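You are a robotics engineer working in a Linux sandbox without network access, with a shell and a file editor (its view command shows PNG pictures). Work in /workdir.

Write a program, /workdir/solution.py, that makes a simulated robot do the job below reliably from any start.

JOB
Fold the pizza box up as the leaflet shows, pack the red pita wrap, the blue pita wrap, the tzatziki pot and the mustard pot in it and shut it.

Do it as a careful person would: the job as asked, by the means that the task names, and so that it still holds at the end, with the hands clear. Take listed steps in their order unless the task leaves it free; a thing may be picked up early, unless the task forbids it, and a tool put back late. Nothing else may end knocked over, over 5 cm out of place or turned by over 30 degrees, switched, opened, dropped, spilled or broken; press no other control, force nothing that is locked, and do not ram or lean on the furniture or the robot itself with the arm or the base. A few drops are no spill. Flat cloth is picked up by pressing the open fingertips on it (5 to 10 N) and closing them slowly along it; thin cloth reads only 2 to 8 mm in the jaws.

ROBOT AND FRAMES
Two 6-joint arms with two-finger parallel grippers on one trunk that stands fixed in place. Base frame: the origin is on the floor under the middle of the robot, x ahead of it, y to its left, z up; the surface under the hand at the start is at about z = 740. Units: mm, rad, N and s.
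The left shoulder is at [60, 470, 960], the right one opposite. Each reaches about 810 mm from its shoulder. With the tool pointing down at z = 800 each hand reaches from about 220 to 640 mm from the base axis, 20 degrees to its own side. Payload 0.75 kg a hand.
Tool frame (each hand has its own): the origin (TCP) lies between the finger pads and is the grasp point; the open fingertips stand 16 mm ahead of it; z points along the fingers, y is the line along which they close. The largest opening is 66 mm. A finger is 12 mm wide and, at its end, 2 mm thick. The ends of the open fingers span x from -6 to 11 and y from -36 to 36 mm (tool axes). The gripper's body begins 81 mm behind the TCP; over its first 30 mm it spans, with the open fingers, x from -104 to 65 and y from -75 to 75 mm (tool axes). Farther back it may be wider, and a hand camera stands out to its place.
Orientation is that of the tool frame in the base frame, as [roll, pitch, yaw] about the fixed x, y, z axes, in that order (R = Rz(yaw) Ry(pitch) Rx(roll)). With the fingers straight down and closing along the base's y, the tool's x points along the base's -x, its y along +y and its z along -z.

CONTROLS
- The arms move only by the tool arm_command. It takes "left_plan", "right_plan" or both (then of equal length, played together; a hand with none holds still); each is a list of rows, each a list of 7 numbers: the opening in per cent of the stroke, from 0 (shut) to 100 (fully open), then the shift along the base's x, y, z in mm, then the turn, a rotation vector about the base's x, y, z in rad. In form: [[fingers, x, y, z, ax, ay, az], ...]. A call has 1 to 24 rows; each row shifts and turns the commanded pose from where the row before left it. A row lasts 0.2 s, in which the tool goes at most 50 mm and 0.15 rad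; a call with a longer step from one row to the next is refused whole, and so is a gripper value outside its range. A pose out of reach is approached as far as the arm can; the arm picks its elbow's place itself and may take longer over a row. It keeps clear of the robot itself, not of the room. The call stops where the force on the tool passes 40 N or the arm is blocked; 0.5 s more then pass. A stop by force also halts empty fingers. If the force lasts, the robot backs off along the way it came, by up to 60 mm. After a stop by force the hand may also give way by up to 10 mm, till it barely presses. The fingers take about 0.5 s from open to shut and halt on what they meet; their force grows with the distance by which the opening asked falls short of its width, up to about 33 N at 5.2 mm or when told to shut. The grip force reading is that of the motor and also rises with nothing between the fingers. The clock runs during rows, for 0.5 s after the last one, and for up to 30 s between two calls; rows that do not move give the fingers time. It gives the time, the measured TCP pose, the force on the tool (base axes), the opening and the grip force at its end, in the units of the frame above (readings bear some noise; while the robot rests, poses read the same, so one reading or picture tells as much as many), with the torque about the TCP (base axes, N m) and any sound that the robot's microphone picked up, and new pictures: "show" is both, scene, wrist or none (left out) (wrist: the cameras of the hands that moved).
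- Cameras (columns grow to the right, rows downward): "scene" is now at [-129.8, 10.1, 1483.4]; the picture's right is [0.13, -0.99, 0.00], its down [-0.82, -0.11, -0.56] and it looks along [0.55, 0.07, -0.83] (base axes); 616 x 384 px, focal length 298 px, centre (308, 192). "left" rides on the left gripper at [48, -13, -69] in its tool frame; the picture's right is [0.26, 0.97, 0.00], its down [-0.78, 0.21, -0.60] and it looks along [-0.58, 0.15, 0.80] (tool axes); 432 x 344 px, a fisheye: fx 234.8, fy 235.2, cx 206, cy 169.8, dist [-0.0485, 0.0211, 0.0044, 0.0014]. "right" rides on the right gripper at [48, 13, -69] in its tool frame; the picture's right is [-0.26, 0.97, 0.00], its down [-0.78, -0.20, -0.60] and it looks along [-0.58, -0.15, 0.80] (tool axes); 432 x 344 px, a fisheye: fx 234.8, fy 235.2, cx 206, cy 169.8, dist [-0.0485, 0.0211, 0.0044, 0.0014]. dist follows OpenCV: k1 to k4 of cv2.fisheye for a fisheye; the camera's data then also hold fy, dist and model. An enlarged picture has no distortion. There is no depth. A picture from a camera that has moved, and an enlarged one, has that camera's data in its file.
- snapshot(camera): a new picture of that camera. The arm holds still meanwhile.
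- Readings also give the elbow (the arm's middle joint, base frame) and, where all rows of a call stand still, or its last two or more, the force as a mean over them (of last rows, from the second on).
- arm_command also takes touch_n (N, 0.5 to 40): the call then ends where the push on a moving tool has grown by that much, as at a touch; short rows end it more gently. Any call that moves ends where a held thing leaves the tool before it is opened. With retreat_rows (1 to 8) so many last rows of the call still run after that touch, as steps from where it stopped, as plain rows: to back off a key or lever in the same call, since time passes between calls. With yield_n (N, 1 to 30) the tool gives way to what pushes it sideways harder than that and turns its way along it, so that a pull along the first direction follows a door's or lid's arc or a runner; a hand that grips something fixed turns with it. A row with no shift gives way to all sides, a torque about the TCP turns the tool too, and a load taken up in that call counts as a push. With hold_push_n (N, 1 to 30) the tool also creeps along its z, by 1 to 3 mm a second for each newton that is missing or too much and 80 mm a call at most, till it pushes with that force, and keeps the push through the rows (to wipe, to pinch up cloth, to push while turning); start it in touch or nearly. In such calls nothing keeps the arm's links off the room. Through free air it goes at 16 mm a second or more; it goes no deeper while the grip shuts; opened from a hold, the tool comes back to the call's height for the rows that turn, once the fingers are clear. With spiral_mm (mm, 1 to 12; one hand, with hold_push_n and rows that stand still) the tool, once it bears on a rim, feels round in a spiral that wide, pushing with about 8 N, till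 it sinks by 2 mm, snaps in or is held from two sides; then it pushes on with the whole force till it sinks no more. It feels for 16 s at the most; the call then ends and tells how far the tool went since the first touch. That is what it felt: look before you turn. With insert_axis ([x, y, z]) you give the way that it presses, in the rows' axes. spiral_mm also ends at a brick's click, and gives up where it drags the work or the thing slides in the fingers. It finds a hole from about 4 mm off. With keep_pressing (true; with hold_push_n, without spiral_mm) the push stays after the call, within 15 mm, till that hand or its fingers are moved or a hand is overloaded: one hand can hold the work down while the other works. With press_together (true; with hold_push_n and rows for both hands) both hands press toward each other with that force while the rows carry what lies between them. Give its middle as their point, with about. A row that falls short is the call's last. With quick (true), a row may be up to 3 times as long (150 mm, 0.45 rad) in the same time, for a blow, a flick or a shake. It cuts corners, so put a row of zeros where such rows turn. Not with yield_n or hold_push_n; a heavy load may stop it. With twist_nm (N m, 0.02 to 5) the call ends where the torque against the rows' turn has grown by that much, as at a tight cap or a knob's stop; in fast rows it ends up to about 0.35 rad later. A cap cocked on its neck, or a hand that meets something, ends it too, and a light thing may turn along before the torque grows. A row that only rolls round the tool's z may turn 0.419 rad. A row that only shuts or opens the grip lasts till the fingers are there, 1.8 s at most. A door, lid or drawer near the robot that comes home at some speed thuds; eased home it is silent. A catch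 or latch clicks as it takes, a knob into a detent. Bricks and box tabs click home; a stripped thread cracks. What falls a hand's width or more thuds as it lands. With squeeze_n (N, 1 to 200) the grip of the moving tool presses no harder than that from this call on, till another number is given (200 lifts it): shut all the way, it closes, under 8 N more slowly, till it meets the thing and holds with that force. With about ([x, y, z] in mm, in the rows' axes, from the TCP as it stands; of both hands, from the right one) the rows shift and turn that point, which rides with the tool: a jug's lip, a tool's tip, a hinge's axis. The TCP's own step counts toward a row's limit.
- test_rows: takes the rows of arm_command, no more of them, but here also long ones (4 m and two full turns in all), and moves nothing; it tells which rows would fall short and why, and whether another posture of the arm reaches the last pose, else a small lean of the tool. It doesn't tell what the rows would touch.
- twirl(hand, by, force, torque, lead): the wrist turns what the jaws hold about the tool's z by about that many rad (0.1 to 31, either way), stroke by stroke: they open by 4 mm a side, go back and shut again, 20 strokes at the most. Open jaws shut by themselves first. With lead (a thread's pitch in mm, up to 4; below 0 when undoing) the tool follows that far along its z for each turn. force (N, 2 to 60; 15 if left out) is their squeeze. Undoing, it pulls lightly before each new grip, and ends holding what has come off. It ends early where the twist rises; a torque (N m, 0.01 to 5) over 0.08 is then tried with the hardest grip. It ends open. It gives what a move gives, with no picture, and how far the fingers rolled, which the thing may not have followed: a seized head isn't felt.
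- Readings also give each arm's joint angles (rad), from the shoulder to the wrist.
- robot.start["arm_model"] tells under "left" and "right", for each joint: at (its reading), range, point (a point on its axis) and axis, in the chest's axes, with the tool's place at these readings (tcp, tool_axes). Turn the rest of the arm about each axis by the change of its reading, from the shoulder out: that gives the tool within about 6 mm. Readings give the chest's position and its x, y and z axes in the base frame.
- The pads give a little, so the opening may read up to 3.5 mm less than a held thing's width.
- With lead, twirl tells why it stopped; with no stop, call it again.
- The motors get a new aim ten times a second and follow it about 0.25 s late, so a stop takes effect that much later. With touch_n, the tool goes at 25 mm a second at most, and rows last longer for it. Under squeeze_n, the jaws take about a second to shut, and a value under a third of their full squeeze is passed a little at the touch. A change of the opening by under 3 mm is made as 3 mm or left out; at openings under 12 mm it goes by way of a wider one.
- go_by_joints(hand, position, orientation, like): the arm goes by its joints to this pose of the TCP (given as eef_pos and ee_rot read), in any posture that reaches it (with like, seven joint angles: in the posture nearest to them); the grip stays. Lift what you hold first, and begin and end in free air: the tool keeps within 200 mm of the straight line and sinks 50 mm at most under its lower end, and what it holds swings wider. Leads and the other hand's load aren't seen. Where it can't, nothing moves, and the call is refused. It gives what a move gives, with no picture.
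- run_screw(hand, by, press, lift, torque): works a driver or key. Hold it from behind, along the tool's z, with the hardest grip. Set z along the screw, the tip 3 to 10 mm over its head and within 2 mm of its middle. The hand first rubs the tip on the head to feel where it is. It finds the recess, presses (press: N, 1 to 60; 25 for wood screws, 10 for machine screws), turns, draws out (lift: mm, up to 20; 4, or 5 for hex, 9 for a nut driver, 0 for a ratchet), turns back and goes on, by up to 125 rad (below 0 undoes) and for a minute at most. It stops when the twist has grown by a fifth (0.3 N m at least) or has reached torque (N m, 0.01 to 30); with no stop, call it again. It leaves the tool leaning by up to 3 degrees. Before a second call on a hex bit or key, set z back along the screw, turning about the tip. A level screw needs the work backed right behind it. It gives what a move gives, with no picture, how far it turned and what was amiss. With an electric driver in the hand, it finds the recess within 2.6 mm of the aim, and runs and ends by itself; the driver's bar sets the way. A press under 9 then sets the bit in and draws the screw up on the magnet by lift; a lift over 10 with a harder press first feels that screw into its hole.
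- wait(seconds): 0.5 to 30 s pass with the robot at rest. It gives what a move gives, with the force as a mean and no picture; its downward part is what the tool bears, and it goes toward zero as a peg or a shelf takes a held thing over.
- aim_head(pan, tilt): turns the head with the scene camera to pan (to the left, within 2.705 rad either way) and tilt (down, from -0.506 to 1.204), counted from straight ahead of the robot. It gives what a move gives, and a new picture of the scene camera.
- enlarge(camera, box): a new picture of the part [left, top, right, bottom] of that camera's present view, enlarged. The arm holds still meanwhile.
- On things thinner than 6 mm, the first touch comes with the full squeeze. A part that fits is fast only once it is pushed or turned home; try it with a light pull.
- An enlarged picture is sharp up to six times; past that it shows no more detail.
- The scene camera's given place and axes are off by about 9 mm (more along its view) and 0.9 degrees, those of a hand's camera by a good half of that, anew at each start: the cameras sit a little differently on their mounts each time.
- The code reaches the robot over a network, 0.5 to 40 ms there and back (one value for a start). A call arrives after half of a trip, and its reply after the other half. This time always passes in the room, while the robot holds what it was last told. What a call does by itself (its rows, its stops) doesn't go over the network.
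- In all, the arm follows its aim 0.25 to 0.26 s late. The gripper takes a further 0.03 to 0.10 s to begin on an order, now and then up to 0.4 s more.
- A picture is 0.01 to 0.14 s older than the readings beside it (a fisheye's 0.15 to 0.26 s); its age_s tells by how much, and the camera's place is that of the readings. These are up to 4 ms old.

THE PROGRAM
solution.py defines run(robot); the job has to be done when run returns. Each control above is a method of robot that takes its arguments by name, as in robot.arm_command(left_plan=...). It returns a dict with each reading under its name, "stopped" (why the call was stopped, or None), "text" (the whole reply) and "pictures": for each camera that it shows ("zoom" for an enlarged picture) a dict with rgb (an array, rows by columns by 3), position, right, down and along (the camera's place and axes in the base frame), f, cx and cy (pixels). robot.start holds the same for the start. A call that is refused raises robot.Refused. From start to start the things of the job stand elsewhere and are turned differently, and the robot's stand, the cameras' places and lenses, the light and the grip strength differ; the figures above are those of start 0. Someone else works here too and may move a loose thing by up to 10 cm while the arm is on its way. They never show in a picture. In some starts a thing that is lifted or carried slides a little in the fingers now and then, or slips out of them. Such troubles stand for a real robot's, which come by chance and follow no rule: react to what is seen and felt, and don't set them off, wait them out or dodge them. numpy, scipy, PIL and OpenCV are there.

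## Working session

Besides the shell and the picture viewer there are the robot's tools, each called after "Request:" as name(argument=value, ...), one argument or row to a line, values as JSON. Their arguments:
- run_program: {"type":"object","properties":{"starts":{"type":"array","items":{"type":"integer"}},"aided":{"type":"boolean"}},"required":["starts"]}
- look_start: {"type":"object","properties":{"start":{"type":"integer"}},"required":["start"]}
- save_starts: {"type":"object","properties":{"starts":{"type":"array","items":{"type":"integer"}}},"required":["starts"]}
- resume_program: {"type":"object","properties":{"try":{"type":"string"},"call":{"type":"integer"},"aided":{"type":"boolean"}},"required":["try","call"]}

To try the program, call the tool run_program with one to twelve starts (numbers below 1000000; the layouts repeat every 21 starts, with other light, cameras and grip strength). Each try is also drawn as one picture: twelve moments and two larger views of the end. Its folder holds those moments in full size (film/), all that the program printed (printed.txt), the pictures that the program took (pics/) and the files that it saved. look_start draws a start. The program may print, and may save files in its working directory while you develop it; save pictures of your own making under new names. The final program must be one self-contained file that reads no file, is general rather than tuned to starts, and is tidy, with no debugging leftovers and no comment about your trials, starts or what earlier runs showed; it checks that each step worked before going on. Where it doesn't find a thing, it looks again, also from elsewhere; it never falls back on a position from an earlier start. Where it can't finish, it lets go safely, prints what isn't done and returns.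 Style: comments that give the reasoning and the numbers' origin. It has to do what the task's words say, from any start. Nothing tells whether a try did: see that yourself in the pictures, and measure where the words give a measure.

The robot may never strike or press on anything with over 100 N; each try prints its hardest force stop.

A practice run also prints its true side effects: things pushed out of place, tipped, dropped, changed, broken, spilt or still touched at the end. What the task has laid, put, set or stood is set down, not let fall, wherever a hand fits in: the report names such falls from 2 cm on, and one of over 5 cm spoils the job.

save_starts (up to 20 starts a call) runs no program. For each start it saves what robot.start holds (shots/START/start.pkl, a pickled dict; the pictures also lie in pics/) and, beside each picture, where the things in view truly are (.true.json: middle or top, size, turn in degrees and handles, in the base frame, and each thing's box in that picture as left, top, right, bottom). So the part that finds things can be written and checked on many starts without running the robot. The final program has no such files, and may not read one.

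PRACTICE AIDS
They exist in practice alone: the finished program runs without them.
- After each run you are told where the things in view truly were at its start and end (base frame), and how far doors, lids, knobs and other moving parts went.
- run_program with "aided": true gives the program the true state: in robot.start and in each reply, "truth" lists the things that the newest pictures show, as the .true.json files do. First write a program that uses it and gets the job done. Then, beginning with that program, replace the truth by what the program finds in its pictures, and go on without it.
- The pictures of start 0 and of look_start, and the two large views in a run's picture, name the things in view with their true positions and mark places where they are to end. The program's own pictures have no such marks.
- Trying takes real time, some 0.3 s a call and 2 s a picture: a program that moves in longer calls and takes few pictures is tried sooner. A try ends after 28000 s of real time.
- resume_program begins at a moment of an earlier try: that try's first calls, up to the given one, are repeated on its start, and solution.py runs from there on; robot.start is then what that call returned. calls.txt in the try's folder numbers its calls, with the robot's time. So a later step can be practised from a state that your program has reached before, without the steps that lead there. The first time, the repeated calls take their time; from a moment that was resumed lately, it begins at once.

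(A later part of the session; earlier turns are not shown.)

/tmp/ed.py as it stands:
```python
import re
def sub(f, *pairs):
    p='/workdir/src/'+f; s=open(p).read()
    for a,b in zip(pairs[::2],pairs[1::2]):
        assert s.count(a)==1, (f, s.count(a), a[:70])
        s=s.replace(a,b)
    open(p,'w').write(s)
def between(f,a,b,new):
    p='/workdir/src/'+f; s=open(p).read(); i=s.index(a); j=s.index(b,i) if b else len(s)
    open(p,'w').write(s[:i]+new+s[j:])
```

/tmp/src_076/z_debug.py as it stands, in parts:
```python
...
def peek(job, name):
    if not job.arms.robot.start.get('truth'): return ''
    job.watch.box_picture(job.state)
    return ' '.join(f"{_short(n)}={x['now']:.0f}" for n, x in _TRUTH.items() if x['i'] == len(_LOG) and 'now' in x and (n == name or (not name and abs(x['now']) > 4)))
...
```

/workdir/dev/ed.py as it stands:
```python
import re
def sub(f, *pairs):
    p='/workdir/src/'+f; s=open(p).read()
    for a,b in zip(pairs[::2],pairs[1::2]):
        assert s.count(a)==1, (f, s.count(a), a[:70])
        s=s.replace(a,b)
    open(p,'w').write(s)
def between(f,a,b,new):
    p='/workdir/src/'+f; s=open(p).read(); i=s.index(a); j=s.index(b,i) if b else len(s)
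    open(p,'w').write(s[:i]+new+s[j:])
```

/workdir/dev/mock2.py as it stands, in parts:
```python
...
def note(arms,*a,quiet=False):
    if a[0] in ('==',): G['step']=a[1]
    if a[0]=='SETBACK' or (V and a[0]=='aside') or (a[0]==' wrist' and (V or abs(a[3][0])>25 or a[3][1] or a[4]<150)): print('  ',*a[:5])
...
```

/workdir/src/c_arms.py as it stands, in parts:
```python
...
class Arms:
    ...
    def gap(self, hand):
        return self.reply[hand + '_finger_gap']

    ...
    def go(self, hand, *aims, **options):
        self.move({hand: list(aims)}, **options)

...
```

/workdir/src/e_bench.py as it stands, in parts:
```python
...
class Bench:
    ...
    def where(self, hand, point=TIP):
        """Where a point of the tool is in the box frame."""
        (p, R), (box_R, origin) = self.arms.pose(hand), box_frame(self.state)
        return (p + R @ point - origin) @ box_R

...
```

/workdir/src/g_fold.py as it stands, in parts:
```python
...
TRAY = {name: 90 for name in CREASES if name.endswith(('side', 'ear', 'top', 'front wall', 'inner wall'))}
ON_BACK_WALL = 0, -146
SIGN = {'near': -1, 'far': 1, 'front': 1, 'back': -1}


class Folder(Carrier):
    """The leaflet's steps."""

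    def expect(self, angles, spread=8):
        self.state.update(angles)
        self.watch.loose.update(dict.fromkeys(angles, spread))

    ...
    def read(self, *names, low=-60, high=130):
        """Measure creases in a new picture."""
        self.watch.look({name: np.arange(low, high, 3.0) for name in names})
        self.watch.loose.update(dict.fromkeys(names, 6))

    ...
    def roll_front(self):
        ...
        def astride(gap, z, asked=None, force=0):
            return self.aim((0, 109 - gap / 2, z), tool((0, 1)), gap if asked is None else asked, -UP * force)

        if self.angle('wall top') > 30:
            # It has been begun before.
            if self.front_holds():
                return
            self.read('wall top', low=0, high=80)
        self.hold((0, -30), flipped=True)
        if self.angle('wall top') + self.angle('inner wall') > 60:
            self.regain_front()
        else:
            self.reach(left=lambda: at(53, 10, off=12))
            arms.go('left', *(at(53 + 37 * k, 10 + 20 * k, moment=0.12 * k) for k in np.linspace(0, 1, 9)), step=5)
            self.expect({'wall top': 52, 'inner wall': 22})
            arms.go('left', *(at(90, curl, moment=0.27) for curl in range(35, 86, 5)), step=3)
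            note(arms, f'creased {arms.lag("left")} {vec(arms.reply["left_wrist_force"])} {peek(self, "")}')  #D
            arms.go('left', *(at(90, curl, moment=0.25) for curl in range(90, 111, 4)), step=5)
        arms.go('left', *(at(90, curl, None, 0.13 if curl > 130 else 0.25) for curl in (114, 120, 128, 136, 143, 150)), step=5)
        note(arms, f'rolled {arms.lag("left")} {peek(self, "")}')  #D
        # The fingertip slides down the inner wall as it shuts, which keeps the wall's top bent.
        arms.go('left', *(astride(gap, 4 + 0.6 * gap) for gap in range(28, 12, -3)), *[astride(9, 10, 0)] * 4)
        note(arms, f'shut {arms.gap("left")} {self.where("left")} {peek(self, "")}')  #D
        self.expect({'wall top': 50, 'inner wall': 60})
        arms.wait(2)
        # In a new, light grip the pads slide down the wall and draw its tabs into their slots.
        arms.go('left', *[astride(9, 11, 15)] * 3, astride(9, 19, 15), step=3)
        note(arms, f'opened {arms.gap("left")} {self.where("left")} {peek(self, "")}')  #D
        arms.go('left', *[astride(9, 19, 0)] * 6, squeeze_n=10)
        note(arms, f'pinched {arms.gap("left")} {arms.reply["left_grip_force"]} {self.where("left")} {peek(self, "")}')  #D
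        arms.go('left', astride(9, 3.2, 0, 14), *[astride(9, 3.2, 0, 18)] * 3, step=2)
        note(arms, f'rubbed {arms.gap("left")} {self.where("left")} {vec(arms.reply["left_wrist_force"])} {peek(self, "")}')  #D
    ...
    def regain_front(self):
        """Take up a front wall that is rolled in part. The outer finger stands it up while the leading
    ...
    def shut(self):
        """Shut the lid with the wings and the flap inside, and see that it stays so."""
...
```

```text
truly, at the end (base frame, mm): pizza box middle [399.0, 142.0, 741.0], turned -179.0 degrees; red pita wrap middle [560.0, 547.0, 757.0], turned -91.0 degrees; pizza box inside top [399.0, 141.0, 743.0], turned -179.0 degrees; blue pita wrap middle [356.0, -424.0, 757.0], turned 90.0 degrees; tzatziki pot middle [408.0, 556.0, 756.0], turned 42.0 degrees; mustard pot middle [491.0, -392.0, 756.0], turned 76.0 degrees; pizza box wall top middle [397.0, 278.0, 784.0], turned to 56.3 degrees (shut 90.0, open 0.0); pizza box inner wall middle [397.0, 257.0, 800.0], turned to 38.7 degrees (shut 90.0, open 0.0); pizza box front wall middle [397.0, 264.0, 761.0], turned to 52.2 degrees (shut 90.0, open 0.0); pizza box right front ear middle [325.0, 246.0, 766.0], turned to 87.3 degrees (shut 90.0, open 0.0); pizza box lid flap middle [403.0, -236.0, 742.0], turned to 0.1 degrees (shut 90.0, open 0.0); pizza box left front ear middle [470.0, 248.0, 766.0], turned to 87.3 degrees (shut 90.0, open 0.0); pizza box right side middle [297.0, 141.0, 766.0], turned to 89.9 degrees (shut 90.0, open 0.0); pizza box right lid wing middle [285.0, -120.0, 742.0], turned to 0.1 degrees (shut 90.0, open 0.0); pizza box left side middle [500.0, 144.0, 766.0], turned to 89.9 degrees (shut 90.0, open 0.0); pizza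 box lid middle [402.0, -115.0, 742.0], turned to -0.0 degrees (shut 90.0, open 0.0)
truly, parts that move: pizza box lid turns from 90 (shut) to 0 (open) degrees: 0 at the start, -0.5 to 0 on the way, -0 at the end; pizza box right front ear turns from 90 (shut) to 0 (open) degrees: -0 at the start, -72.9 to 132.9 on the way, 87.3 at the end; pizza box left lid wing turns from 90 (shut) to 0 (open) degrees: 0 at the start, 0 to 0.5 on the way, 0.4 at the end; pizza box front wall turns from 90 (shut) to 0 (open) degrees: -0 at the start, -0.2 to 90.7 on the way, 52.2 at the end; pizza box wall top turns from 90 (shut) to 0 (open) degrees: 0 at the start, -1 to 97 on the way, 56.3 at the end; pizza box lid flap turns from 90 (shut) to 0 (open) degrees: 0 at the start, 0 to 0.2 on the way, 0.1 at the end; pizza box inner wall turns from 90 (shut) to 0 (open) degrees: 0 at the start, -0.1 to 68 on the way, 38.7 at the end; pizza box right lid wing turns from 90 (shut) to 0 (open) degrees: 0 at the start, 0 to 0.1 on the way, 0.1 at the end
roll the front wall over: the tabs do not catch
roll the front wall over: the tabs do not catch
roll the front wall over: the tabs do not catch
roll the front wall over: the tabs do not catch
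roll the front wall over: the tabs do not catch
Not done: roll the front wall over, latch the tabs, fold the back wall, lift the lid flap, lift the far wing, lift the near wing, fold the far wing, fold the near wing, fold the lid flap, lower the tray, pack the red pita wrap, pack the blue pita wrap, pack the tzatziki pot, pack the mustard pot, shut the lid

start 73: the program ran to its end; ended at 977 s after 595 calls; force stops 0; side effects: none; picture: runs/083_start73/film.png
truly, at the start (base frame, mm): pizza box middle [408.0, 85.0, 741.0], turned -170.0 degrees; red pita wrap middle [602.0, 453.0, 757.0], turned 82.0 degrees; pizza box inside top [408.0, 83.0, 743.0], turned -170.0 degrees; blue pita wrap middle [431.0, -432.0, 757.0], turned -120.0 degrees; tzatziki pot middle [712.0, 215.0, 756.0], turned 75.0 degrees; mustard pot middle [306.0, -360.0, 756.0], turned -164.0 degrees; pizza box front wall middle [385.0, 214.0, 741.0], turned to -0.0 degrees (shut 90.0, open 0.0); pizza box wall top middle [380.0, 242.0, 741.0], turned to 0.0 degrees (shut 90.0, open 0.0); pizza box inner wall middle [376.0, 269.0, 741.0], turned to 0.0 degrees (shut 90.0, open 0.0); pizza box right front ear middle [261.0, 194.0, 741.0], turned to -0.0 degrees (shut 90.0, open 0.0); pizza box left front ear middle [509.0, 237.0, 741.0], turned to -0.0 degrees (shut 90.0, open 0.0); pizza box right side middle [283.0, 63.0, 741.0], turned to 0.0 degrees (shut 90.0, open 0.0); pizza box right lid wing middle [338.0, -192.0, 741.0], turned to 0.0 degrees (shut 90.0, open 0.0); pizza box right back ear middle [306.0, -66.0, 741.0], turned to 0.0 degrees (shut 90.0, open 0.0); pizza box left side middle [532.0, 106.0, 741.0], turned to 0.0 degrees (shut 90.0, open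 0.0); pizza box lid middle [452.0, -169.0, 741.0], turned to 0.0 degrees (shut 90.0, open 0.0)
truly, at the end (base frame, mm): pizza box middle [395.0, 126.0, 741.0], turned -179.0 degrees; red pita wrap middle [602.0, 453.0, 757.0], turned 82.0 degrees; pizza box inside top [395.0, 124.0, 743.0], turned -179.0 degrees; blue pita wrap middle [431.0, -432.0, 757.0], turned -120.0 degrees; tzatziki pot middle [712.0, 215.0, 756.0], turned 75.0 degrees; mustard pot middle [309.0, -438.0, 756.0], turned 174.0 degrees; pizza box wall top middle [392.0, 262.0, 784.0], turned to 51.8 degrees (shut 90.0, open 0.0); pizza box inner wall middle [392.0, 237.0, 793.0], turned to 62.0 degrees (shut 90.0, open 0.0); pizza box front wall middle [392.0, 247.0, 761.0], turned to 51.9 degrees (shut 90.0, open 0.0); pizza box right front ear middle [320.0, 229.0, 766.0], turned to 87.1 degrees (shut 90.0, open 0.0); pizza box lid flap middle [403.0, -253.0, 742.0], turned to 0.1 degrees (shut 90.0, open 0.0); pizza box right side middle [293.0, 123.0, 766.0], turned to 89.6 degrees (shut 90.0, open 0.0); pizza box right lid wing middle [284.0, -137.0, 742.0], turned to 0.1 degrees (shut 90.0, open 0.0); pizza box lid middle [400.0, -132.0, 742.0], turned to -0.0 degrees (shut 90.0, open 0.0); pizza box left side middle [496.0, 128.0, 766.0], turned to 89.9 degrees (shut 90.0, open 0.0); battery charger middle [370.0, 880.0, 839.0], turned -180.0 degrees
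truly, parts that move: pizza box front wall turns from 90 (shut) to 0 (open) degrees: -0 at the start, -0.2 to 90.6 on the way, 51.9 at the end; pizza box wall top turns from 90 (shut) to 0 (open) degrees: 0 at the start, -0.8 to 97.5 on the way, 51.8 at the end; pizza box inner wall turns from 90 (shut) to 0 (open) degrees: 0 at the start, -0.1 to 105.1 on the way, 62 at the end; pizza box right front ear turns from 90 (shut) to 0 (open) degrees: -0 at the start, -74.1 to 132.1 on the way, 87.1 at the end; pizza box left front ear turns from 90 (shut) to 0 (open) degrees: -0 at the start, -78.9 to 138.3 on the way, 87.2 at the end; pizza box right side turns from 90 (shut) to 0 (open) degrees: 0 at the start, 0 to 159.5 on the way, 89.6 at the end; pizza box right lid wing turns from 90 (shut) to 0 (open) degrees: 0 at the start, 0 to 0.2 on the way, 0.1 at the end; pizza box right back ear turns from 90 (shut) to 0 (open) degrees: 0 at the start, -74 to 150 on the way, 88.2 at the end
roll the front wall over: the tabs do not catch
roll the front wall over: the tabs do not catch
roll the front wall over: the tabs do not catch
roll the front wall over: the tabs do not catch
roll the front wall over: the tabs do not catch
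Not done: roll the front wall over, latch the tabs, fold the back wall, lift the lid flap, lift the far wing, lift the near wing, fold the far wing, fold the near wing, fold the lid flap, lower the tray, pack the red pita wrap, pack the blue pita wrap, pack the tzatziki pot, pack the mustard pot, shut the lid

start 74: the program ran to its end; ended at 1587 s after 916 calls; force stops 0; side effects: none; picture: runs/083_start74/film.png
truly, at the start (base frame, mm): pizza box middle [415.0, 114.0, 741.0], turned 170.0 degrees; red pita wrap middle [405.0, 453.0, 757.0], turned 175.0 degrees; pizza box inside top [414.0, 112.0, 743.0], turned 170.0 degrees; blue pita wrap middle [395.0, -460.0, 757.0], turned 44.0 degrees; tzatziki pot middle [618.0, 305.0, 756.0], turned -23.0 degrees; mustard pot middle [651.0, -441.0, 756.0], turned 7.0 degrees; pizza box lid middle [371.0, -139.0, 741.0], turned to 0.0 degrees (shut 90.0, open 0.0); pizza box right lid wing middle [256.0, -123.0, 741.0], turned to 0.0 degrees (shut 90.0, open 0.0); pizza box right side middle [290.0, 135.0, 741.0], turned to 0.0 degrees (shut 90.0, open 0.0); pizza box lid flap middle [351.0, -259.0, 741.0], turned to 0.0 degrees (shut 90.0, open 0.0); pizza box right front ear middle [313.0, 266.0, 741.0], turned to -0.0 degrees (shut 90.0, open 0.0); pizza box back wall middle [393.0, -15.0, 741.0], turned to -0.0 degrees (shut 90.0, open 0.0); pizza box left lid wing middle [485.0, -162.0, 741.0], turned to 0.0 degrees (shut 90.0, open 0.0); pizza box right back ear middle [268.0, 7.0, 741.0], turned to 0.0 degrees (shut 90.0, open 0.0); pizza box front wall middle [437.0, 244.0, 741.0], turned to -0.0 degrees (shut 90.0, open 0.0); pizza box wall top middle [442.0, 271.0, 741.0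], turned to 0.0 degrees (shut 90.0, open 0.0)
truly, at the end (base frame, mm): pizza box middle [418.0, 83.0, 741.0], turned 178.0 degrees; red pita wrap middle [472.0, 83.0, 760.0], turned 178.0 degrees; blue pita wrap middle [367.0, 82.0, 760.0], turned -1.0 degrees; tzatziki pot middle [423.0, 121.0, 759.0], turned 100.0 degrees; mustard pot middle [421.0, 41.0, 759.0], turned -72.0 degrees; pizza box wall top middle [421.0, 186.0, 791.0], turned to 89.0 degrees (shut 90.0, open 0.0); pizza box front wall middle [421.0, 190.0, 766.0], turned to 89.4 degrees (shut 90.0, open 0.0); pizza box inner wall middle [421.0, 182.0, 767.0], turned to 90.2 degrees (shut 90.0, open 0.0); pizza box lid flap middle [421.0, 178.0, 764.0], turned to 85.5 degrees (shut 90.0, open 0.0); battery charger middle [370.0, 880.0, 839.0], turned -180.0 degrees
truly, parts that move: pizza box lid turns from 90 (shut) to 0 (open) degrees: 0 at the start, -1.9 to 94.3 on the way, 94.3 at the end; pizza box right lid wing turns from 90 (shut) to 0 (open) degrees: 0 at the start, 0 to 169.8 on the way, 100.7 at the end; pizza box right side turns from 90 (shut) to 0 (open) degrees: 0 at the start, 0 to 160 on the way, 89.6 at the end; pizza box lid flap turns from 90 (shut) to 0 (open) degrees: 0 at the start, 0 to 122.9 on the way, 85.5 at the end; pizza box right front ear turns from 90 (shut) to 0 (open) degrees: -0 at the start, -75.6 to 130.5 on the way, 89.6 at the end; pizza box back wall turns from 90 (shut) to 0 (open) degrees: -0 at the start, -0.1 to 91.6 on the way, 87.6 at the end; pizza box left lid wing turns from 90 (shut) to 0 (open) degrees: 0 at the start, 0 to 170.5 on the way, 101 at the end; pizza box right back ear turns from 90 (shut) to 0 (open) degrees: 0 at the start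, -75.6 to 144.3 on the way, 89.5 at the end
roll the front wall over: the tabs do not catch
roll the front wall over: the tabs do not catch

start 77: the program ran to its end; ended at 1140 s after 684 calls; force stops 0; side effects: none; picture: runs/083_start77/film.png
truly, at the start (base frame, mm): pizza box middle [428.0, 116.0, 741.0], turned 158.0 degrees; red pita wrap middle [392.0, 493.0, 757.0], turned -121.0 degrees; pizza box inside top [428.0, 114.0, 743.0], turned 158.0 degrees; blue pita wrap middle [531.0, -413.0, 757.0], turned -7.0 degrees; tzatziki pot middle [326.0, 352.0, 756.0], turned 31.0 degrees; mustard pot middle [417.0, -347.0, 756.0], turned 177.0 degrees; pizza box front wall middle [476.0, 238.0, 741.0], turned to -0.0 degrees (shut 90.0, open 0.0); pizza box wall top middle [487.0, 264.0, 741.0], turned to -0.0 degrees (shut 90.0, open 0.0); pizza box right front ear middle [360.0, 285.0, 741.0], turned to -0.0 degrees (shut 90.0, open 0.0); pizza box inner wall middle [497.0, 289.0, 741.0], turned to 0.0 degrees (shut 90.0, open 0.0); pizza box right side middle [311.0, 162.0, 741.0], turned to 0.0 degrees (shut 90.0, open 0.0); pizza box left front ear middle [594.0, 193.0, 741.0], turned to -0.0 degrees (shut 90.0, open 0.0); pizza box left side middle [545.0, 69.0, 741.0], turned to 0.0 degrees (shut 90.0, open 0.0); pizza box right lid wing middle [224.0, -84.0, 741.0], turned to 0.0 degrees (shut 90.0, open 0.0); pizza box lid middle [333.0, -123.0, 741.0], turned to 0.0 degrees (shut 90.0, open 0.0); pizza box back wall middle [380.0, -6.0, 741.0], turned to -0.0 degrees (shut 90.0, open 0.0)
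truly, at the end (base frame, mm): pizza box middle [391.0, 140.0, 741.0], turned -179.0 degrees; red pita wrap middle [378.0, 532.0, 757.0], turned 90.0 degrees; pizza box inside top [391.0, 138.0, 743.0], turned -179.0 degrees; blue pita wrap middle [544.0, -410.0, 757.0], turned -90.0 degrees; tzatziki pot middle [524.0, 430.0, 756.0], turned 35.0 degrees; mustard pot middle [402.0, -394.0, 756.0], turned 176.0 degrees; pizza box wall top middle [389.0, 276.0, 783.0], turned to 55.4 degrees (shut 90.0, open 0.0); light bulb middle [200.0, 670.0, 1060.0], turned 90.0 degrees; pizza box inner wall middle [389.0, 253.0, 796.0], turned to 49.3 degrees (shut 90.0, open 0.0); pizza box front wall middle [389.0, 262.0, 761.0], turned to 51.8 degrees (shut 90.0, open 0.0); pizza box right front ear middle [317.0, 244.0, 766.0], turned to 87.0 degrees (shut 90.0, open 0.0); light bulb middle [120.0, 670.0, 1060.0], turned 90.0 degrees; pizza box lid flap middle [395.0, -239.0, 742.0], turned to 0.1 degrees (shut 90.0, open 0.0); pizza box left front ear middle [462.0, 245.0, 766.0], turned to 87.2 degrees (shut 90.0, open 0.0); pizza box right side middle [289.0, 139.0, 766.0], turned to 89.5 degrees (shut 90.0, open 0.0); pizza box right lid wing middle [278.0, -122.0, 742.0], turned to 0.1 degrees (shut 90.0, open 0.0)
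truly, parts that move: pizza box front wall turns from 90 (shut) to 0 (open) degrees: -0 at the start, -1 to 90.5 on the way, 51.8 at the end; pizza box wall top turns from 90 (shut) to 0 (open) degrees: -0 at the start, -2.8 to 97 on the way, 55.4 at the end; pizza box right front ear turns from 90 (shut) to 0 (open) degrees: -0 at the start, -75.2 to 130.7 on the way, 87 at the end; pizza box inner wall turns from 90 (shut) to 0 (open) degrees: 0 at the start, -0.2 to 85.9 on the way, 49.3 at the end; pizza box right side turns from 90 (shut) to 0 (open) degrees: 0 at the start, 0 to 159.8 on the way, 89.5 at the end; pizza box left front ear turns from 90 (shut) to 0 (open) degrees: -0 at the start, -78.9 to 140 on the way, 87.2 at the end; pizza box left side turns from 90 (shut) to 0 (open) degrees: 0 at the start, 0 to 161.2 on the way, 89.7 at the end; pizza box right lid wing turns from 90 (shut) to 0 (open) degrees: 0 at the start, 0 to 0.3 on the way, 0.1 at the end
roll the front wall over: the tabs do not catch
roll the front wall over: the tabs do not catch
roll the front wall over: the tabs do not catch
roll the front wall over: the tabs do not catch
roll the front wall over: the tabs do not catch
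Not done: roll the front wall over, latch the tabs, fold the back wall, lift the lid flap, lift the far wing, lift the near wing, fold the far wing, fold the near wing, fold the lid flap, lower the tray, pack the red pita wrap, pack the blue pita wrap, pack the tzatziki pot, pack the mustard pot, shut the lid

start 78: the program ran to its end; ended at 949 s after 567 calls; force stops 0; side effects: none; picture: runs/083_start78/film.png
truly, at the start (base frame, mm): pizza box middle [387.0, 89.0, 741.0], turned -173.0 degrees; red pita wrap middle [630.0, 296.0, 757.0], turned -109.0 degrees; pizza box inside top [387.0, 87.0, 743.0], turned -173.0 degrees; blue pita wrap middle [484.0, -448.0, 757.0], turned -135.0 degrees; tzatziki pot middle [394.0, 420.0, 756.0], turned -174.0 degrees; mustard pot middle [276.0, -344.0, 756.0], turned 5.0 degrees; pizza box front wall middle [371.0, 219.0, 741.0], turned to -0.0 degrees (shut 90.0, open 0.0); pizza box wall top middle [368.0, 247.0, 741.0], turned to 0.0 degrees (shut 90.0, open 0.0); pizza box inner wall middle [364.0, 274.0, 741.0], turned to 0.0 degrees (shut 90.0, open 0.0); pizza box right front ear middle [246.0, 205.0, 741.0], turned to -0.0 degrees (shut 90.0, open 0.0); pizza box left front ear middle [496.0, 236.0, 741.0], turned to -0.0 degrees (shut 90.0, open 0.0); pizza box right back ear middle [277.0, -56.0, 741.0], turned to 0.0 degrees (shut 90.0, open 0.0); pizza box right lid wing middle [302.0, -184.0, 741.0], turned to 0.0 degrees (shut 90.0, open 0.0); pizza box right side middle [261.0, 74.0, 741.0], turned to 0.0 degrees (shut 90.0, open 0.0); pizza box back wall middle [402.0, -41.0, 741.0], turned to -0.0 degrees (shut 90.0, open 0.0); pizza box lid middle [418.0, -166.0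, 741.0], turned to 0.0 degrees (shut 90.0, open 0.0)
truly, at the end (base frame, mm): pizza box middle [399.0, 139.0, 741.0], turned -178.0 degrees; red pita wrap middle [577.0, 430.0, 757.0], turned -90.0 degrees; pizza box inside top [399.0, 138.0, 743.0], turned -178.0 degrees; blue pita wrap middle [484.0, -448.0, 757.0], turned -135.0 degrees; tzatziki pot middle [295.0, 429.0, 756.0], turned 176.0 degrees; mustard pot middle [292.0, -396.0, 756.0], turned 164.0 degrees; pizza box wall top middle [395.0, 275.0, 783.0], turned to 56.4 degrees (shut 90.0, open 0.0); pizza box inner wall middle [395.0, 251.0, 792.0], turned to 58.0 degrees (shut 90.0, open 0.0); pizza box front wall middle [395.0, 261.0, 761.0], turned to 51.4 degrees (shut 90.0, open 0.0); light bulb middle [150.0, 670.0, 1060.0], turned 90.0 degrees; pizza box right front ear middle [323.0, 242.0, 766.0], turned to 87.4 degrees (shut 90.0, open 0.0); pizza box lid flap middle [410.0, -239.0, 742.0], turned to 0.2 degrees (shut 90.0, open 0.0); pizza box left front ear middle [468.0, 246.0, 766.0], turned to 87.5 degrees (shut 90.0, open 0.0); light bulb middle [70.0, 670.0, 1060.0], turned 90.0 degrees; pizza box right side middle [297.0, 136.0, 766.0], turned to 90.1 degrees (shut 90.0, open 0.0); pizza box right lid wing middle [290.0, -125.0, 742.0], turned to 0.1 degrees (shut 90.0, open 0.0)
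truly, parts that move: pizza box front wall turns from 90 (shut) to 0 (open) degrees: -0 at the start, -0.2 to 90.6 on the way, 51.4 at the end; pizza box wall top turns from 90 (shut) to 0 (open) degrees: 0 at the start, -0.1 to 98.2 on the way, 56.4 at the end; pizza box inner wall turns from 90 (shut) to 0 (open) degrees: 0 at the start, 0 to 98.9 on the way, 58 at the end; pizza box right front ear turns from 90 (shut) to 0 (open) degrees: -0 at the start, -74.1 to 128.4 on the way, 87.4 at the end; pizza box left front ear turns from 90 (shut) to 0 (open) degrees: -0 at the start, -78.9 to 134.4 on the way, 87.5 at the end; pizza box right back ear turns from 90 (shut) to 0 (open) degrees: 0 at the start, -74.1 to 149.3 on the way, 87.8 at the end; pizza box right lid wing turns from 90 (shut) to 0 (open) degrees: 0 at the start, 0 to 0.1 on the way, 0.1 at the end; pizza box right side turns from 90 (shut) to 0 (open) degrees: 0 at the start, 0 to 159.5 on the way, 90.1 at the end
roll the front wall over: the tabs do not catch
roll the front wall over: the tabs do not catch
roll the front wall over: the tabs do not catch
roll the front wall over: the tabs do not catch
roll the front wall over: the tabs do not catch
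Not done: roll the front wall over, latch the tabs, fold the back wall, lift the lid flap, lift the far wing, lift the near wing, fold the far wing, fold the near wing, fold the lid flap, lower the tray, pack the red pita wrap, pack the blue pita wrap, pack the tzatziki pot, pack the mustard pot, shut the lid

start 79: the program ran to its end; ended at 960 s after 564 calls; force stops 0; side effects: none; picture: runs/083_start79/film.png
truly, at the start (base frame, mm): pizza box middle [381.0, 103.0, 741.0], turned -164.0 degrees; red pita wrap middle [288.0, 561.0, 757.0], turned -142.0 degrees; pizza box inside top [381.0, 101.0, 743.0], turned -164.0 degrees; blue pita wrap middle [472.0, -403.0, 757.0], turned 158.0 degrees; tzatziki pot middle [270.0, 373.0, 756.0], turned -76.0 degrees; mustard pot middle [293.0, -365.0, 756.0], turned -3.0 degrees; pizza box right back ear middle [296.0, -58.0, 741.0], turned to 0.0 degrees (shut 90.0, open 0.0); pizza box front wall middle [344.0, 229.0, 741.0], turned to -0.0 degrees (shut 90.0, open 0.0); pizza box wall top middle [337.0, 256.0, 741.0], turned to 0.0 degrees (shut 90.0, open 0.0); pizza box inner wall middle [329.0, 282.0, 741.0], turned to 0.0 degrees (shut 90.0, open 0.0); pizza box right side middle [260.0, 68.0, 741.0], turned to 0.0 degrees (shut 90.0, open 0.0); pizza box back wall middle [418.0, -23.0, 741.0], turned to -0.0 degrees (shut 90.0, open 0.0); pizza box left front ear middle [465.0, 265.0, 741.0], turned to -0.0 degrees (shut 90.0, open 0.0); pizza box right front ear middle [223.0, 195.0, 741.0], turned to -0.0 degrees (shut 90.0, open 0.0); pizza box right lid wing middle [342.0, -180.0, 741.0], turned to 0.0 degrees (shut 90.0, open 0.0); pizza box lid middle [453.0, -144.0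, 741.0], turned to 0.0 degrees (shut 90.0, open 0.0)
truly, at the end (base frame, mm): pizza box middle [399.0, 126.0, 741.0], turned -179.0 degrees; red pita wrap middle [288.0, 561.0, 757.0], turned -142.0 degrees; pizza box inside top [400.0, 124.0, 743.0], turned -179.0 degrees; blue pita wrap middle [472.0, -412.0, 757.0], turned 90.0 degrees; tzatziki pot middle [290.0, 425.0, 756.0], turned 149.0 degrees; mustard pot middle [288.0, -394.0, 756.0], turned -127.0 degrees; pizza box wall top middle [397.0, 261.0, 783.0], turned to 54.8 degrees (shut 90.0, open 0.0); pizza box inner wall middle [397.0, 237.0, 793.0], turned to 57.0 degrees (shut 90.0, open 0.0); pizza box front wall middle [397.0, 247.0, 761.0], turned to 51.9 degrees (shut 90.0, open 0.0); pizza box right front ear middle [325.0, 229.0, 766.0], turned to 87.0 degrees (shut 90.0, open 0.0); pizza box lid flap middle [407.0, -253.0, 742.0], turned to 0.1 degrees (shut 90.0, open 0.0); pizza box left front ear middle [470.0, 232.0, 766.0], turned to 87.2 degrees (shut 90.0, open 0.0); pizza box right side middle [298.0, 124.0, 766.0], turned to 89.5 degrees (shut 90.0, open 0.0); pizza box right lid wing middle [289.0, -137.0, 742.0], turned to 0.1 degrees (shut 90.0, open 0.0); pizza box lid middle [405.0, -132.0, 742.0], turned to -0.1 degrees (shut 90.0, open 0.0); pizza box left side middle [501.0, 128.0, 766.0], turned to 89.8 degrees (shut 90.0, open 0.0)
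truly, parts that move: pizza box right back ear turns from 90 (shut) to 0 (open) degrees: 0 at the start, -69.5 to 146.3 on the way, 86 at the end; pizza box front wall turns from 90 (shut) to 0 (open) degrees: -0 at the start, -0.2 to 90.6 on the way, 51.9 at the end; pizza box wall top turns from 90 (shut) to 0 (open) degrees: 0 at the start, -0.4 to 97.3 on the way, 54.8 at the end; pizza box inner wall turns from 90 (shut) to 0 (open) degrees: 0 at the start, -0.1 to 99.8 on the way, 57 at the end; pizza box right side turns from 90 (shut) to 0 (open) degrees: 0 at the start, 0 to 158.1 on the way, 89.5 at the end; pizza box back wall turns from 90 (shut) to 0 (open) degrees: -0 at the start, -0 to 0.4 on the way, 0.1 at the end; pizza box left front ear turns from 90 (shut) to 0 (open) degrees: -0 at the start, -78.9 to 137.8 on the way, 87.2 at the end; pizza box right front ear turns from 90 (shut) to 0 (open) degrees: -0 at the start, -69.6 to 132.5 on the way, 87 at the end
roll the front wall over: the tabs do not catch
roll the front wall over: the tabs do not catch
roll the front wall over: the tabs do not catch
roll the front wall over: the tabs do not catch
roll the front wall over: the tabs do not catch
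Not done: roll the front wall over, latch the tabs, fold the back wall, lift the lid flap, lift the far wing, lift the near wing, fold the far wing, fold the near wing, fold the lid flap, lower the tray, pack the red pita wrap, pack the blue pita wrap, pack the tzatziki pot, pack the mustard pot, shut the lid

start 82: the program ran to its end; ended at 1059 s after 656 calls; force stops 0; side effects: none; picture: runs/083_start82/film.png
truly, at the start (base frame, mm): pizza box middle [435.0, 197.0, 741.0], turned 152.0 degrees; red pita wrap middle [514.0, 484.0, 757.0], turned 130.0 degrees; pizza box inside top [434.0, 196.0, 743.0], turned 152.0 degrees; blue pita wrap middle [682.0, -397.0, 757.0], turned 4.0 degrees; tzatziki pot middle [310.0, 435.0, 756.0], turned 20.0 degrees; mustard pot middle [315.0, -333.0, 756.0], turned -50.0 degrees; pizza box right side middle [323.0, 256.0, 741.0], turned to 0.0 degrees (shut 90.0, open 0.0); pizza box right front ear middle [385.0, 373.0, 741.0], turned to -0.0 degrees (shut 90.0, open 0.0); pizza box front wall middle [496.0, 313.0, 741.0], turned to -0.0 degrees (shut 90.0, open 0.0); pizza box wall top middle [509.0, 338.0, 741.0], turned to -0.0 degrees (shut 90.0, open 0.0); pizza box lid middle [315.0, -30.0, 741.0], turned to 0.0 degrees (shut 90.0, open 0.0); pizza box right back ear middle [263.0, 140.0, 741.0], turned to 0.0 degrees (shut 90.0, open 0.0); pizza box inner wall middle [522.0, 362.0, 741.0], turned to 0.0 degrees (shut 90.0, open 0.0); pizza box lid flap middle [258.0, -138.0, 741.0], turned to 0.0 degrees (shut 90.0, open 0.0); pizza box right lid wing middle [210.0, 21.0, 741.0], turned to 0.0 degrees (shut 90.0, open 0.0); pizza box back wall middle [374.0, 81.0, 741.0], turned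 to -0.0 degrees (shut 90.0, open 0.0)
truly, at the end (base frame, mm): pizza box middle [399.0, 137.0, 741.0], turned -180.0 degrees; red pita wrap middle [527.0, 490.0, 757.0], turned 0.0 degrees; pizza box inside top [399.0, 136.0, 743.0], turned -180.0 degrees; blue pita wrap middle [682.0, -397.0, 757.0], turned 4.0 degrees; tzatziki pot middle [310.0, 435.0, 756.0], turned 20.0 degrees; mustard pot middle [309.0, -394.0, 756.0], turned -55.0 degrees; pizza box wall top middle [398.0, 273.0, 783.0], turned to 55.2 degrees (shut 90.0, open 0.0); pizza box inner wall middle [398.0, 249.0, 792.0], turned to 60.2 degrees (shut 90.0, open 0.0); pizza box front wall middle [398.0, 259.0, 761.0], turned to 51.9 degrees (shut 90.0, open 0.0); pizza box right front ear middle [326.0, 242.0, 766.0], turned to 87.1 degrees (shut 90.0, open 0.0); pizza box lid flap middle [401.0, -242.0, 742.0], turned to 0.2 degrees (shut 90.0, open 0.0); pizza box right side middle [297.0, 137.0, 766.0], turned to 89.7 degrees (shut 90.0, open 0.0); pizza box right lid wing middle [284.0, -124.0, 742.0], turned to 0.1 degrees (shut 90.0, open 0.0); pizza box left side middle [501.0, 138.0, 766.0], turned to 89.8 degrees (shut 90.0, open 0.0); pizza box lid middle [400.0, -120.0, 741.0], turned to -0.0 degrees (shut 90.0, open 0.0); pizza box left lid wing middle [516.0, -123.0, 742.0], turned to 0.3 degrees (shut 90.0, open 0.0)
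truly, parts that move: pizza box right side turns from 90 (shut) to 0 (open) degrees: 0 at the start, 0 to 160.1 on the way, 89.7 at the end; pizza box right front ear turns from 90 (shut) to 0 (open) degrees: -0 at the start, -76 to 131.4 on the way, 87.1 at the end; pizza box front wall turns from 90 (shut) to 0 (open) degrees: -0 at the start, -0.2 to 90.6 on the way, 51.9 at the end; pizza box wall top turns from 90 (shut) to 0 (open) degrees: -0 at the start, -0.3 to 97.3 on the way, 55.2 at the end; pizza box lid turns from 90 (shut) to 0 (open) degrees: 0 at the start, -0.4 to 0 on the way, -0 at the end; pizza box right back ear turns from 90 (shut) to 0 (open) degrees: 0 at the start, -76 to 144.2 on the way, 83.3 at the end; pizza box inner wall turns from 90 (shut) to 0 (open) degrees: 0 at the start, -0.1 to 102.7 on the way, 60.2 at the end; pizza box lid flap turns from 90 (shut) to 0 (open) degrees: 0 at the start, 0 to 0.3 on the way, 0.2 at the end
roll the front wall over: the tabs do not catch
roll the front wall over: the tabs do not catch
roll the front wall over: the tabs do not catch
roll the front wall over: the tabs do not catch
roll the front wall over: the tabs do not catch
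Not done: roll the front wall over, latch the tabs, fold the back wall, lift the lid flap, lift the far wing, lift the near wing, fold the far wing, fold the near wing, fold the lid flap, lower the tray, pack the red pita wrap, pack the blue pita wrap, pack the tzatziki pot, pack the mustard pot, shut the lid
```

```bash
cd /workdir; for s in 63 65 69 74 79; do echo == $s; grep -E 'rolled|shut|opened|pinched|rubbed' runs/083_start$s/out.txt | grep -v '==' | sed -E 's/ (N|F)(Fear|Bear|side)=[0-9/]+//g; s/^#([0-9]+) [0-9]+s/\1/; s/ +/ /g; s/ Fwall=/ F/; s/ Iwall=/ I/; s/ Wtop=/ T/' | head -$([ $s = 63 ] && echo 10 || echo 20) | tr '\n' ';' | sed 's/;\([0-9]* rolled\)/\n\1/g'; echo; done; grep -h SETBACK runs/083_*/out.txt | grep -v 'tabs do not' | cut -c1-200; grep -h landed runs/083_*/out.txt | wc -l;  grep -h landed runs/083_*/out.txt | grep -E '\-[5-9]\.|[0-9][0-9]\.[0-9]' | head
```

```text
== 63
467 rolled [ 0.2 -0.2 -1.6] I47 T97 F88;469 shut 19.7 [ 0.7 98.8 20.4] I62 T97 F89;472 opened 19.9 [-0.7 99.5 20.5] I63 T96 F89;474 pinched 19.9 10.8 [-0.8 99.6 20.7] I64 T96 F89;476 rubbed 22.7 [ 1.5 98.2 12.7] [ 0.6 -5.3 21.8] I64 T96 F89
503 rolled [-3. -1.6 0.1] I56 T94 F88;505 shut 20.2 [ 3.8 98.6 19.7] I63 T96 F89;508 opened 20.2 [ 2.3 99.2 19.7] I64 T96 F89;510 pinched 20.0 10.5 [ 1.1 99.5 20.2] I64 T95 F89;512 rubbed 23.0 [ 4.3 98.3 12.3] [ 0.9 -5.7 21.4] I64 T95 F89;
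== 65
424 rolled [-3.6 0.8 -3.5] I45 T98 F89;426 shut 18.3 [ 4.1 97.7 22. ] I63 T96 F89;429 opened 18.3 [ 2.9 98.4 22.4] I65 T95 F89;431 pinched 18.5 11.0 [ 2.1 98.9 22.8] I66 T94 F89;433 rubbed 21.6 [ 4.9 97. 13.5] [ 3.4 -6.7 21.2] I66 T94 F89
459 rolled [-2.8 -0.5 -0.5] I64 T86 F88;461 shut 17.8 [ 3.2 97.4 20.5] I72 T90 F89;464 opened 17.6 [ 2.2 97.9 20.6] I76 T88 F89;466 pinched 17.6 10.3 [ 1.9 98.1 20.9] I77 T86 F89;468 rubbed 19.6 [ 4. 97. 12.5] [ 1. -6.8 18.2] I78 T86 F89
494 rolled [-0.1 -0.6 -0.3] I69 T82 F88;496 shut 16.6 [ 1.2 97.9 19.7] I81 T84 F89;499 opened 16.8 [ 0.4 98.4 19.4] I83 T83 F89;501 pinched 16.4 10.1 [ 0.1 98.5 19.5] I85 T81 F89;503 rubbed 18.2 [ 1.8 97.6 10.4] [ 2.3 -7.1 16.8] I86 T81 F89
529 rolled [-2.8 -1.7 -0.2] I77 T76 F87;531 shut 14.7 [ 3.3 98.5 18.9] I92 T77 F89;534 opened 15.2 [ 1. 105.3 17.5] I102 T78 F90;536 pinched 8.8 12.8 [ 0.6 103.2 17.7] I102 T78 F90;538 rubbed 8.7 [ 2.7 103.2 4.9] [ 3. -3.8 11.8] I100 T81 F90;
== 69
466 rolled [-0.9 0.4 -1.8] I47 T97 F88;468 shut 18.6 [ 2.1 97.6 20.7] I64 T96 F89;471 opened 18.6 [-0. 98.8 20.9] I66 T94 F89;473 pinched 19.0 10.3 [-0.5 99.1 21. ] I67 T94 F89;475 rubbed 21.7 [ 2.1 97.3 13. ] [ 1. -6.8 20.9] I67 T94 F89
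502 rolled [ 0. -0.8 0.7] I63 T88 F88;504 shut 17.9 [ 0.5 97.4 18.9] I74 T89 F89;507 opened 17.9 [-0.2 98.2 19.3] I77 T87 F89;509 pinched 17.9 9.8 [-0.9 98.6 19.5] I79 T85 F89;511 rubbed 19.8 [ 1.1 97.4 10.8] [ 0.8 -4.8 18.6] I80 T85 F89
537 rolled [ 0.6 -0.6 0. ] I72 T80 F88;539 shut 15.2 [ 0.8 98.8 18.8] I90 T78 F89;542 opened 16.0 [ -3.3 100.2 14.6] I93 T76 F89;544 pinched 14.8 8.2 [ -3.5 100.6 15. ] I96 T74 F89;546 rubbed 16.0 [ -1.9 100. 6.2] [ 3. -6.5 14.9] I97 T74 F89
572 rolled [-1.7 -1.7 0.7] I84 T69 F87;574 shut 8.4 [ 3.3 101.6 16.7] I108 T72 F90;577 opened 16.0 [ 1.7 104. 17.1] I109 T70 F90;579 pinched 8.4 15.8 [ -0.1 102.1 18.2] I110 T70 F90;581 rubbed 8.7 [ 1.9 102. 9.6] [-1.1 -3.4 20.9] I100 T80 F90;
== 74
461 rolled [-1.5 -0.8 -2.3] I48 T97 F88;463 shut 19.0 [ 2.6 99.2 22. ] I64 T96 F89;466 opened 18.9 [ 2.1 99.9 22.6] I66 T94 F89;468 pinched 19.1 10.5 [ 1.6 100.1 22.8] I66 T94 F89;470 rubbed 22.6 [ 3.4 98.4 12. ] [ 0.8 -6.3 18.7] I67 T94 F89
497 rolled [-4.5 -1.1 0.7] I59 T92 F88;499 shut 18.7 [ 5.4 99.3 19.2] I72 T90 F89;502 opened 18.0 [ 4.9 99.7 19.7] I78 T86 F89;504 pinched 17.9 9.3 [ 4.4 99.9 19.7] I80 T85 F89;506 rubbed 20.2 [ 5.8 98.5 10.3] [ 5.2 -7.9 16.3] I80 T84 F89
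533 rolled [ 0.6 -1.8 0.8] I74 T79 F88;535 shut 15.4 [ 0.5 99.6 18.7] I90 T78 F89;538 opened 15.3 [ -3.3 102.2 18.7] I98 T73 F89;540 pinched 8.8 10.5 [ -2.3 105.9 20.2] I105 T76 F90;542 rubbed 8.9 [ -1.2 105.5 3.2] [ 5. -4.5 15.8] I99 T81 F90;
== 79
407 rolled [-1. -0.3 -1.2] I46 T97 F88;409 shut 18.8 [ 1.7 99.9 20.7] I64 T96 F89;412 opened 18.4 [ 1.5 100.3 21. ] I66 T94 F89;414 pinched 18.8 11.0 [ 0.7 100.4 21.3] I66 T94 F89;416 rubbed 21.2 [ 2.5 99. 13.2] [ 1. -4.7 22.5] I66 T94 F89
442 rolled [-0.2 -0.9 0.1] I58 T91 F88;444 shut 18.0 [ 1. 99.3 19.5] I71 T91 F89;447 opened 18.0 [ 0.4 99.5 20. ] I74 T89 F89;449 pinched 18.0 10.4 [-0.1 99.8 20.1] I76 T88 F89;451 rubbed 20.0 [ 1.3 98.5 11.9] [ 1.6 -2.9 20.5] I76 T87 F89
477 rolled [-2.5 -2.7 -0.4] I68 T82 F88;479 shut 16.4 [ 3. 100.4 19.7] I82 T83 F89;482 opened 16.8 [ 1.8 101.3 19.8] I84 T82 F89;484 pinched 16.4 8.4 [ 1.2 101.6 19.8] I86 T81 F89;486 rubbed 18.0 [ 3.1 100.3 11.3] [ 1.4 -4.5 19.4] I86 T81 F89
512 rolled [-1.4 -2.2 -0.5] I72 T78 F87;514 shut 15.6 [ 2.7 100.3 19. ] I86 T81 F89;517 opened 15.6 [ 1.3 101.6 21. ] I91 T78 F89;519 pinched 14.8 8.9 [ 0.9 101.5 21.2] I92 T77 F89;521 rubbed 16.0 [ 3.2 100.4 11.2] [ 3.1 -4.8 19.6] I92 T77 F89;
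139
#483 805s landed ('right', array([-2.4, -3.3, -5.8]))
#408 676s landed ('right', array([-1.5, -5.2, -5.8]))
#519 847s landed ('right', array([-2.5, -2.9, -5.6]))
```

```bash
cd /workdir; cat > /tmp/e5.py <<'EOF'
exec(open('/workdir/dev/ed.py').read())
G='g_fold.py'
between(G,"        # The fingertip slides down the inner wall as it shuts","        self.expect({'wall top': 50",'''        for way in ways:
            arms.go('left', *(astride(gap, z) for gap, z in way[:3]), step=4)
            arms.go('left', *(astride(gap, z) for gap, z in way[3:]), *[astride(9, 11, 0)] * 4)
            note(arms, f'shut {arms.gap("left")} {self.where("left")} {peek(self, "")}')  #D
            if arms.gap('left') < 13:
                break
''')
sub(G,"            self.regain_front()\n        else:\n","            ways = BY_FACE, BY_EDGE\n            self.regain_front()\n        else:\n            ways = BY_EDGE,\n",
"ON_BACK_WALL = 0, -146\n","""ON_BACK_WALL = 0, -146
# Openings and heights of the fingertips that pinch the rolled front wall shut. A push on the inner
# wall's edge lifts its tabs over the floor, but would unbend a wall top that has hardly set.
BY_EDGE = (34, 18), (39, 11), (39, 8), (35, 8), (31, 8), (27, 8), (23, 8), (19, 9), (15, 10)
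BY_FACE = (28, 21), (25, 19), (22, 17), (19, 15), (16, 14), (13, 12)
""")
EOF
python3 /tmp/e5.py; grep -m1 -H '== roll' runs/083_start{63,79,70}/out.txt; N=$(grep -m1 '== roll' runs/083_start79/out.txt | sed -E 's/#([0-9]+).*/\1/'); bash dev/mk.sh "RESUME=('083_start79',$N); UNTIL='latch the tabs'; Bench.insist.__kwdefaults__['tries']=2"; for s in 65 69 74; do grep -E 'find|wrist' runs/083_start$s/out.txt | grep -v pry | sed -E 's/ pita wrap| pot//; s/^#[0-9]+ [0-9]+s +//; s/\[[^]]*\]//; s/ z=.*//; s/ +/ /g' | tail -14 | tr '\n' ';'; echo; done; grep -h ' find ' runs/083_*/out.txt | sed -E 's/.*\] ([0-9.]+) err.*/\1/' | sort -n | head -5 | tr '\n' ' '
```

```text
runs/083_start63/out.txt:#458 753s == roll the front wall over
runs/083_start79/out.txt:#398 693s == roll the front wall over
runs/083_start70/out.txt:#427 736s == roll the front wall over
find tzatziki 0.68 err [1.3 1.1] 0;find mustard 0.73 err [-2.9 -3.2] 0;find red 0.59 err [6. 2.1] 0;wrist red left (-5, -20) 61.6 0.57 err [ 2.2 -5.8] 1;find red 0.54 err [ 7.5 -0.4] -1;find blue 0.68 err [ 1.3 -2. ] 1;wrist blue right (-25, -5) 127.2 0.62 err [-1.5 -4.3] 1;find blue 0.62 err [ 6.9 -2.1] 2;find tzatziki 0.68 err [1.4 1.3] 0;wrist tzatziki left (0, 0) 216.8 0.78 err [ 2.3 -2.2] 0;find tzatziki 0.69 err [ 3.2 -2. ] 0;find mustard 0.71 err [-2.9 -3. ] 0;wrist mustard right (-30, 0) 140.2 0.79 err [-3.9 -0.9] 0;find mustard 0.67 err [ 3.2 -2.3] 0;
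find tzatziki 0.74 err [1.8 6.8] 0;find mustard 0.74 err [-1.1 2.1] 0;find red 0.66 err [4.6 6.7] -2;wrist red left (0, 0) 184.1 0.68 err [-0.5 4.8] 0;find red 0.65 err [10.2 2.1] 3;find blue 0.71 err [2.9 3.6] 0;wrist blue right (20, 0) 146.0 0.73 err [-0.2 1.1] 1;find blue 0.62 err [5.4 4.1] -1;find tzatziki 0.74 err [1.8 6.8] 0;wrist tzatziki left (0, 0) 218.9 0.76 err [0.8 3.1] 0;find tzatziki 0.69 err [3.4 2.8] 0;find mustard 0.71 err [-1.1 2. ] 0;wrist mustard right (-30, 0) 153.8 0.76 err [ 0.1 -0.7] 0;find mustard 0.72 err [3.9 3. ] 0;
find tzatziki 0.83 err [-3. 0.] 0;find mustard 0.84 err [-5.9 -2.2] 0;find red 0.63 err [4.5 3.4] 0;wrist red left (0, 0) 184.2 0.67 err [-6.3 -1.1] 1;find red 0.67 err [ 2.3 -2.1] -0;find blue 0.63 err [ 3.8 -11.4] 0;wrist blue right (20, 0) 158.4 0.71 err [-4.4 -2.3] 0;find blue 0.63 err [ 0.8 -1.3] 0;find tzatziki 0.83 err [-2.8 -0.3] 0;wrist tzatziki left (0, 0) 218.8 0.77 err [-2.7 -2. ] 0;find tzatziki 0.71 err [-1.4 -2.5] 0;find mustard 0.84 err [-6.4 -2.1] 0;wrist mustard right (-25, 0) 149.6 0.76 err [-6.6 -5.7] 0;find mustard 0.74 err [-1.3 -2.5] 0;
0.54 0.59 0.59 0.59 0.59 
```

Request:
resume_program(
  try="083_start79",
  call=398,
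  aided=true,
)

```text
start 79: the program ran to its end; ended at 758 s after 35 calls; force stops 0; side effects: none; picture: runs/084_start79/film.png
truly, at the start (base frame, mm): pizza box middle [381.0, 103.0, 741.0], turned -164.0 degrees; red pita wrap middle [288.0, 561.0, 757.0], turned -142.0 degrees; pizza box inside top [381.0, 101.0, 743.0], turned -164.0 degrees; blue pita wrap middle [472.0, -403.0, 757.0], turned 158.0 degrees; tzatziki pot middle [270.0, 373.0, 756.0], turned -76.0 degrees; mustard pot middle [293.0, -365.0, 756.0], turned -3.0 degrees; pizza box right back ear middle [296.0, -58.0, 741.0], turned to 0.0 degrees (shut 90.0, open 0.0); pizza box front wall middle [344.0, 229.0, 741.0], turned to -0.0 degrees (shut 90.0, open 0.0); pizza box wall top middle [337.0, 256.0, 741.0], turned to 0.0 degrees (shut 90.0, open 0.0); pizza box inner wall middle [329.0, 282.0, 741.0], turned to 0.0 degrees (shut 90.0, open 0.0); pizza box right side middle [260.0, 68.0, 741.0], turned to 0.0 degrees (shut 90.0, open 0.0); pizza box back wall middle [418.0, -23.0, 741.0], turned to -0.0 degrees (shut 90.0, open 0.0); pizza box left front ear middle [465.0, 265.0, 741.0], turned to -0.0 degrees (shut 90.0, open 0.0); pizza box right front ear middle [223.0, 195.0, 741.0], turned to -0.0 degrees (shut 90.0, open 0.0); pizza box right lid wing middle [342.0, -180.0, 741.0], turned to 0.0 degrees (shut 90.0, open 0.0); pizza box lid middle [453.0, -144.0, 741.0], turned to 0.0 degrees (shut 90.0, open 0.0)
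truly, at the end (base frame, mm): pizza box middle [406.0, 133.0, 742.0], turned -179.0 degrees; red pita wrap middle [288.0, 561.0, 757.0], turned -142.0 degrees; pizza box inside top [406.0, 131.0, 743.0], turned -179.0 degrees; blue pita wrap middle [472.0, -412.0, 757.0], turned 90.0 degrees; tzatziki pot middle [290.0, 425.0, 756.0], turned 149.0 degrees; mustard pot middle [288.0, -394.0, 756.0], turned -127.0 degrees; pizza box wall top middle [405.0, 237.0, 791.0], turned to 89.8 degrees (shut 90.0, open 0.0); pizza box right front ear middle [332.0, 236.0, 766.0], turned to 89.6 degrees (shut 90.0, open 0.0); pizza box front wall middle [405.0, 240.0, 766.0], turned to 89.4 degrees (shut 90.0, open 0.0); pizza box inner wall middle [405.0, 233.0, 766.0], turned to 89.3 degrees (shut 90.0, open 0.0); pizza box lid flap middle [410.0, -246.0, 742.0], turned to 0.2 degrees (shut 90.0, open 0.0); pizza box left front ear middle [477.0, 237.0, 766.0], turned to 89.6 degrees (shut 90.0, open 0.0); pizza box right side middle [304.0, 132.0, 766.0], turned to 90.0 degrees (shut 90.0, open 0.0); pizza box right lid wing middle [292.0, -129.0, 742.0], turned to 0.1 degrees (shut 90.0, open 0.0); pizza box lid middle [409.0, -124.0, 741.0], turned to 0.1 degrees (shut 90.0, open 0.0); pizza box left side middle [507.0, 134.0, 766.0], turned to 90.1 degrees (shut 90.0, open 0.0)
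truly, parts that move: pizza box right back ear turns from 90 (shut) to 0 (open) degrees: 0 at the start, -69.5 to 146.3 on the way, 86.1 at the end; pizza box front wall turns from 90 (shut) to 0 (open) degrees: -0 at the start, -0.2 to 90.6 on the way, 89.4 at the end; pizza box wall top turns from 90 (shut) to 0 (open) degrees: 0 at the start, -0.4 to 97.2 on the way, 89.8 at the end; pizza box inner wall turns from 90 (shut) to 0 (open) degrees: 0 at the start, -0.1 to 109.5 on the way, 89.3 at the end; pizza box right side turns from 90 (shut) to 0 (open) degrees: 0 at the start, 0 to 158.1 on the way, 90 at the end; pizza box back wall turns from 90 (shut) to 0 (open) degrees: -0 at the start, -0.1 to 0.4 on the way, -0.1 at the end; pizza box left front ear turns from 90 (shut) to 0 (open) degrees: -0 at the start, -78.9 to 137.8 on the way, 89.6 at the end; pizza box right front ear turns from 90 (shut) to 0 (open) degrees: -0 at the start, -69.6 to 132.5 on the way, 89.6 at the end
```

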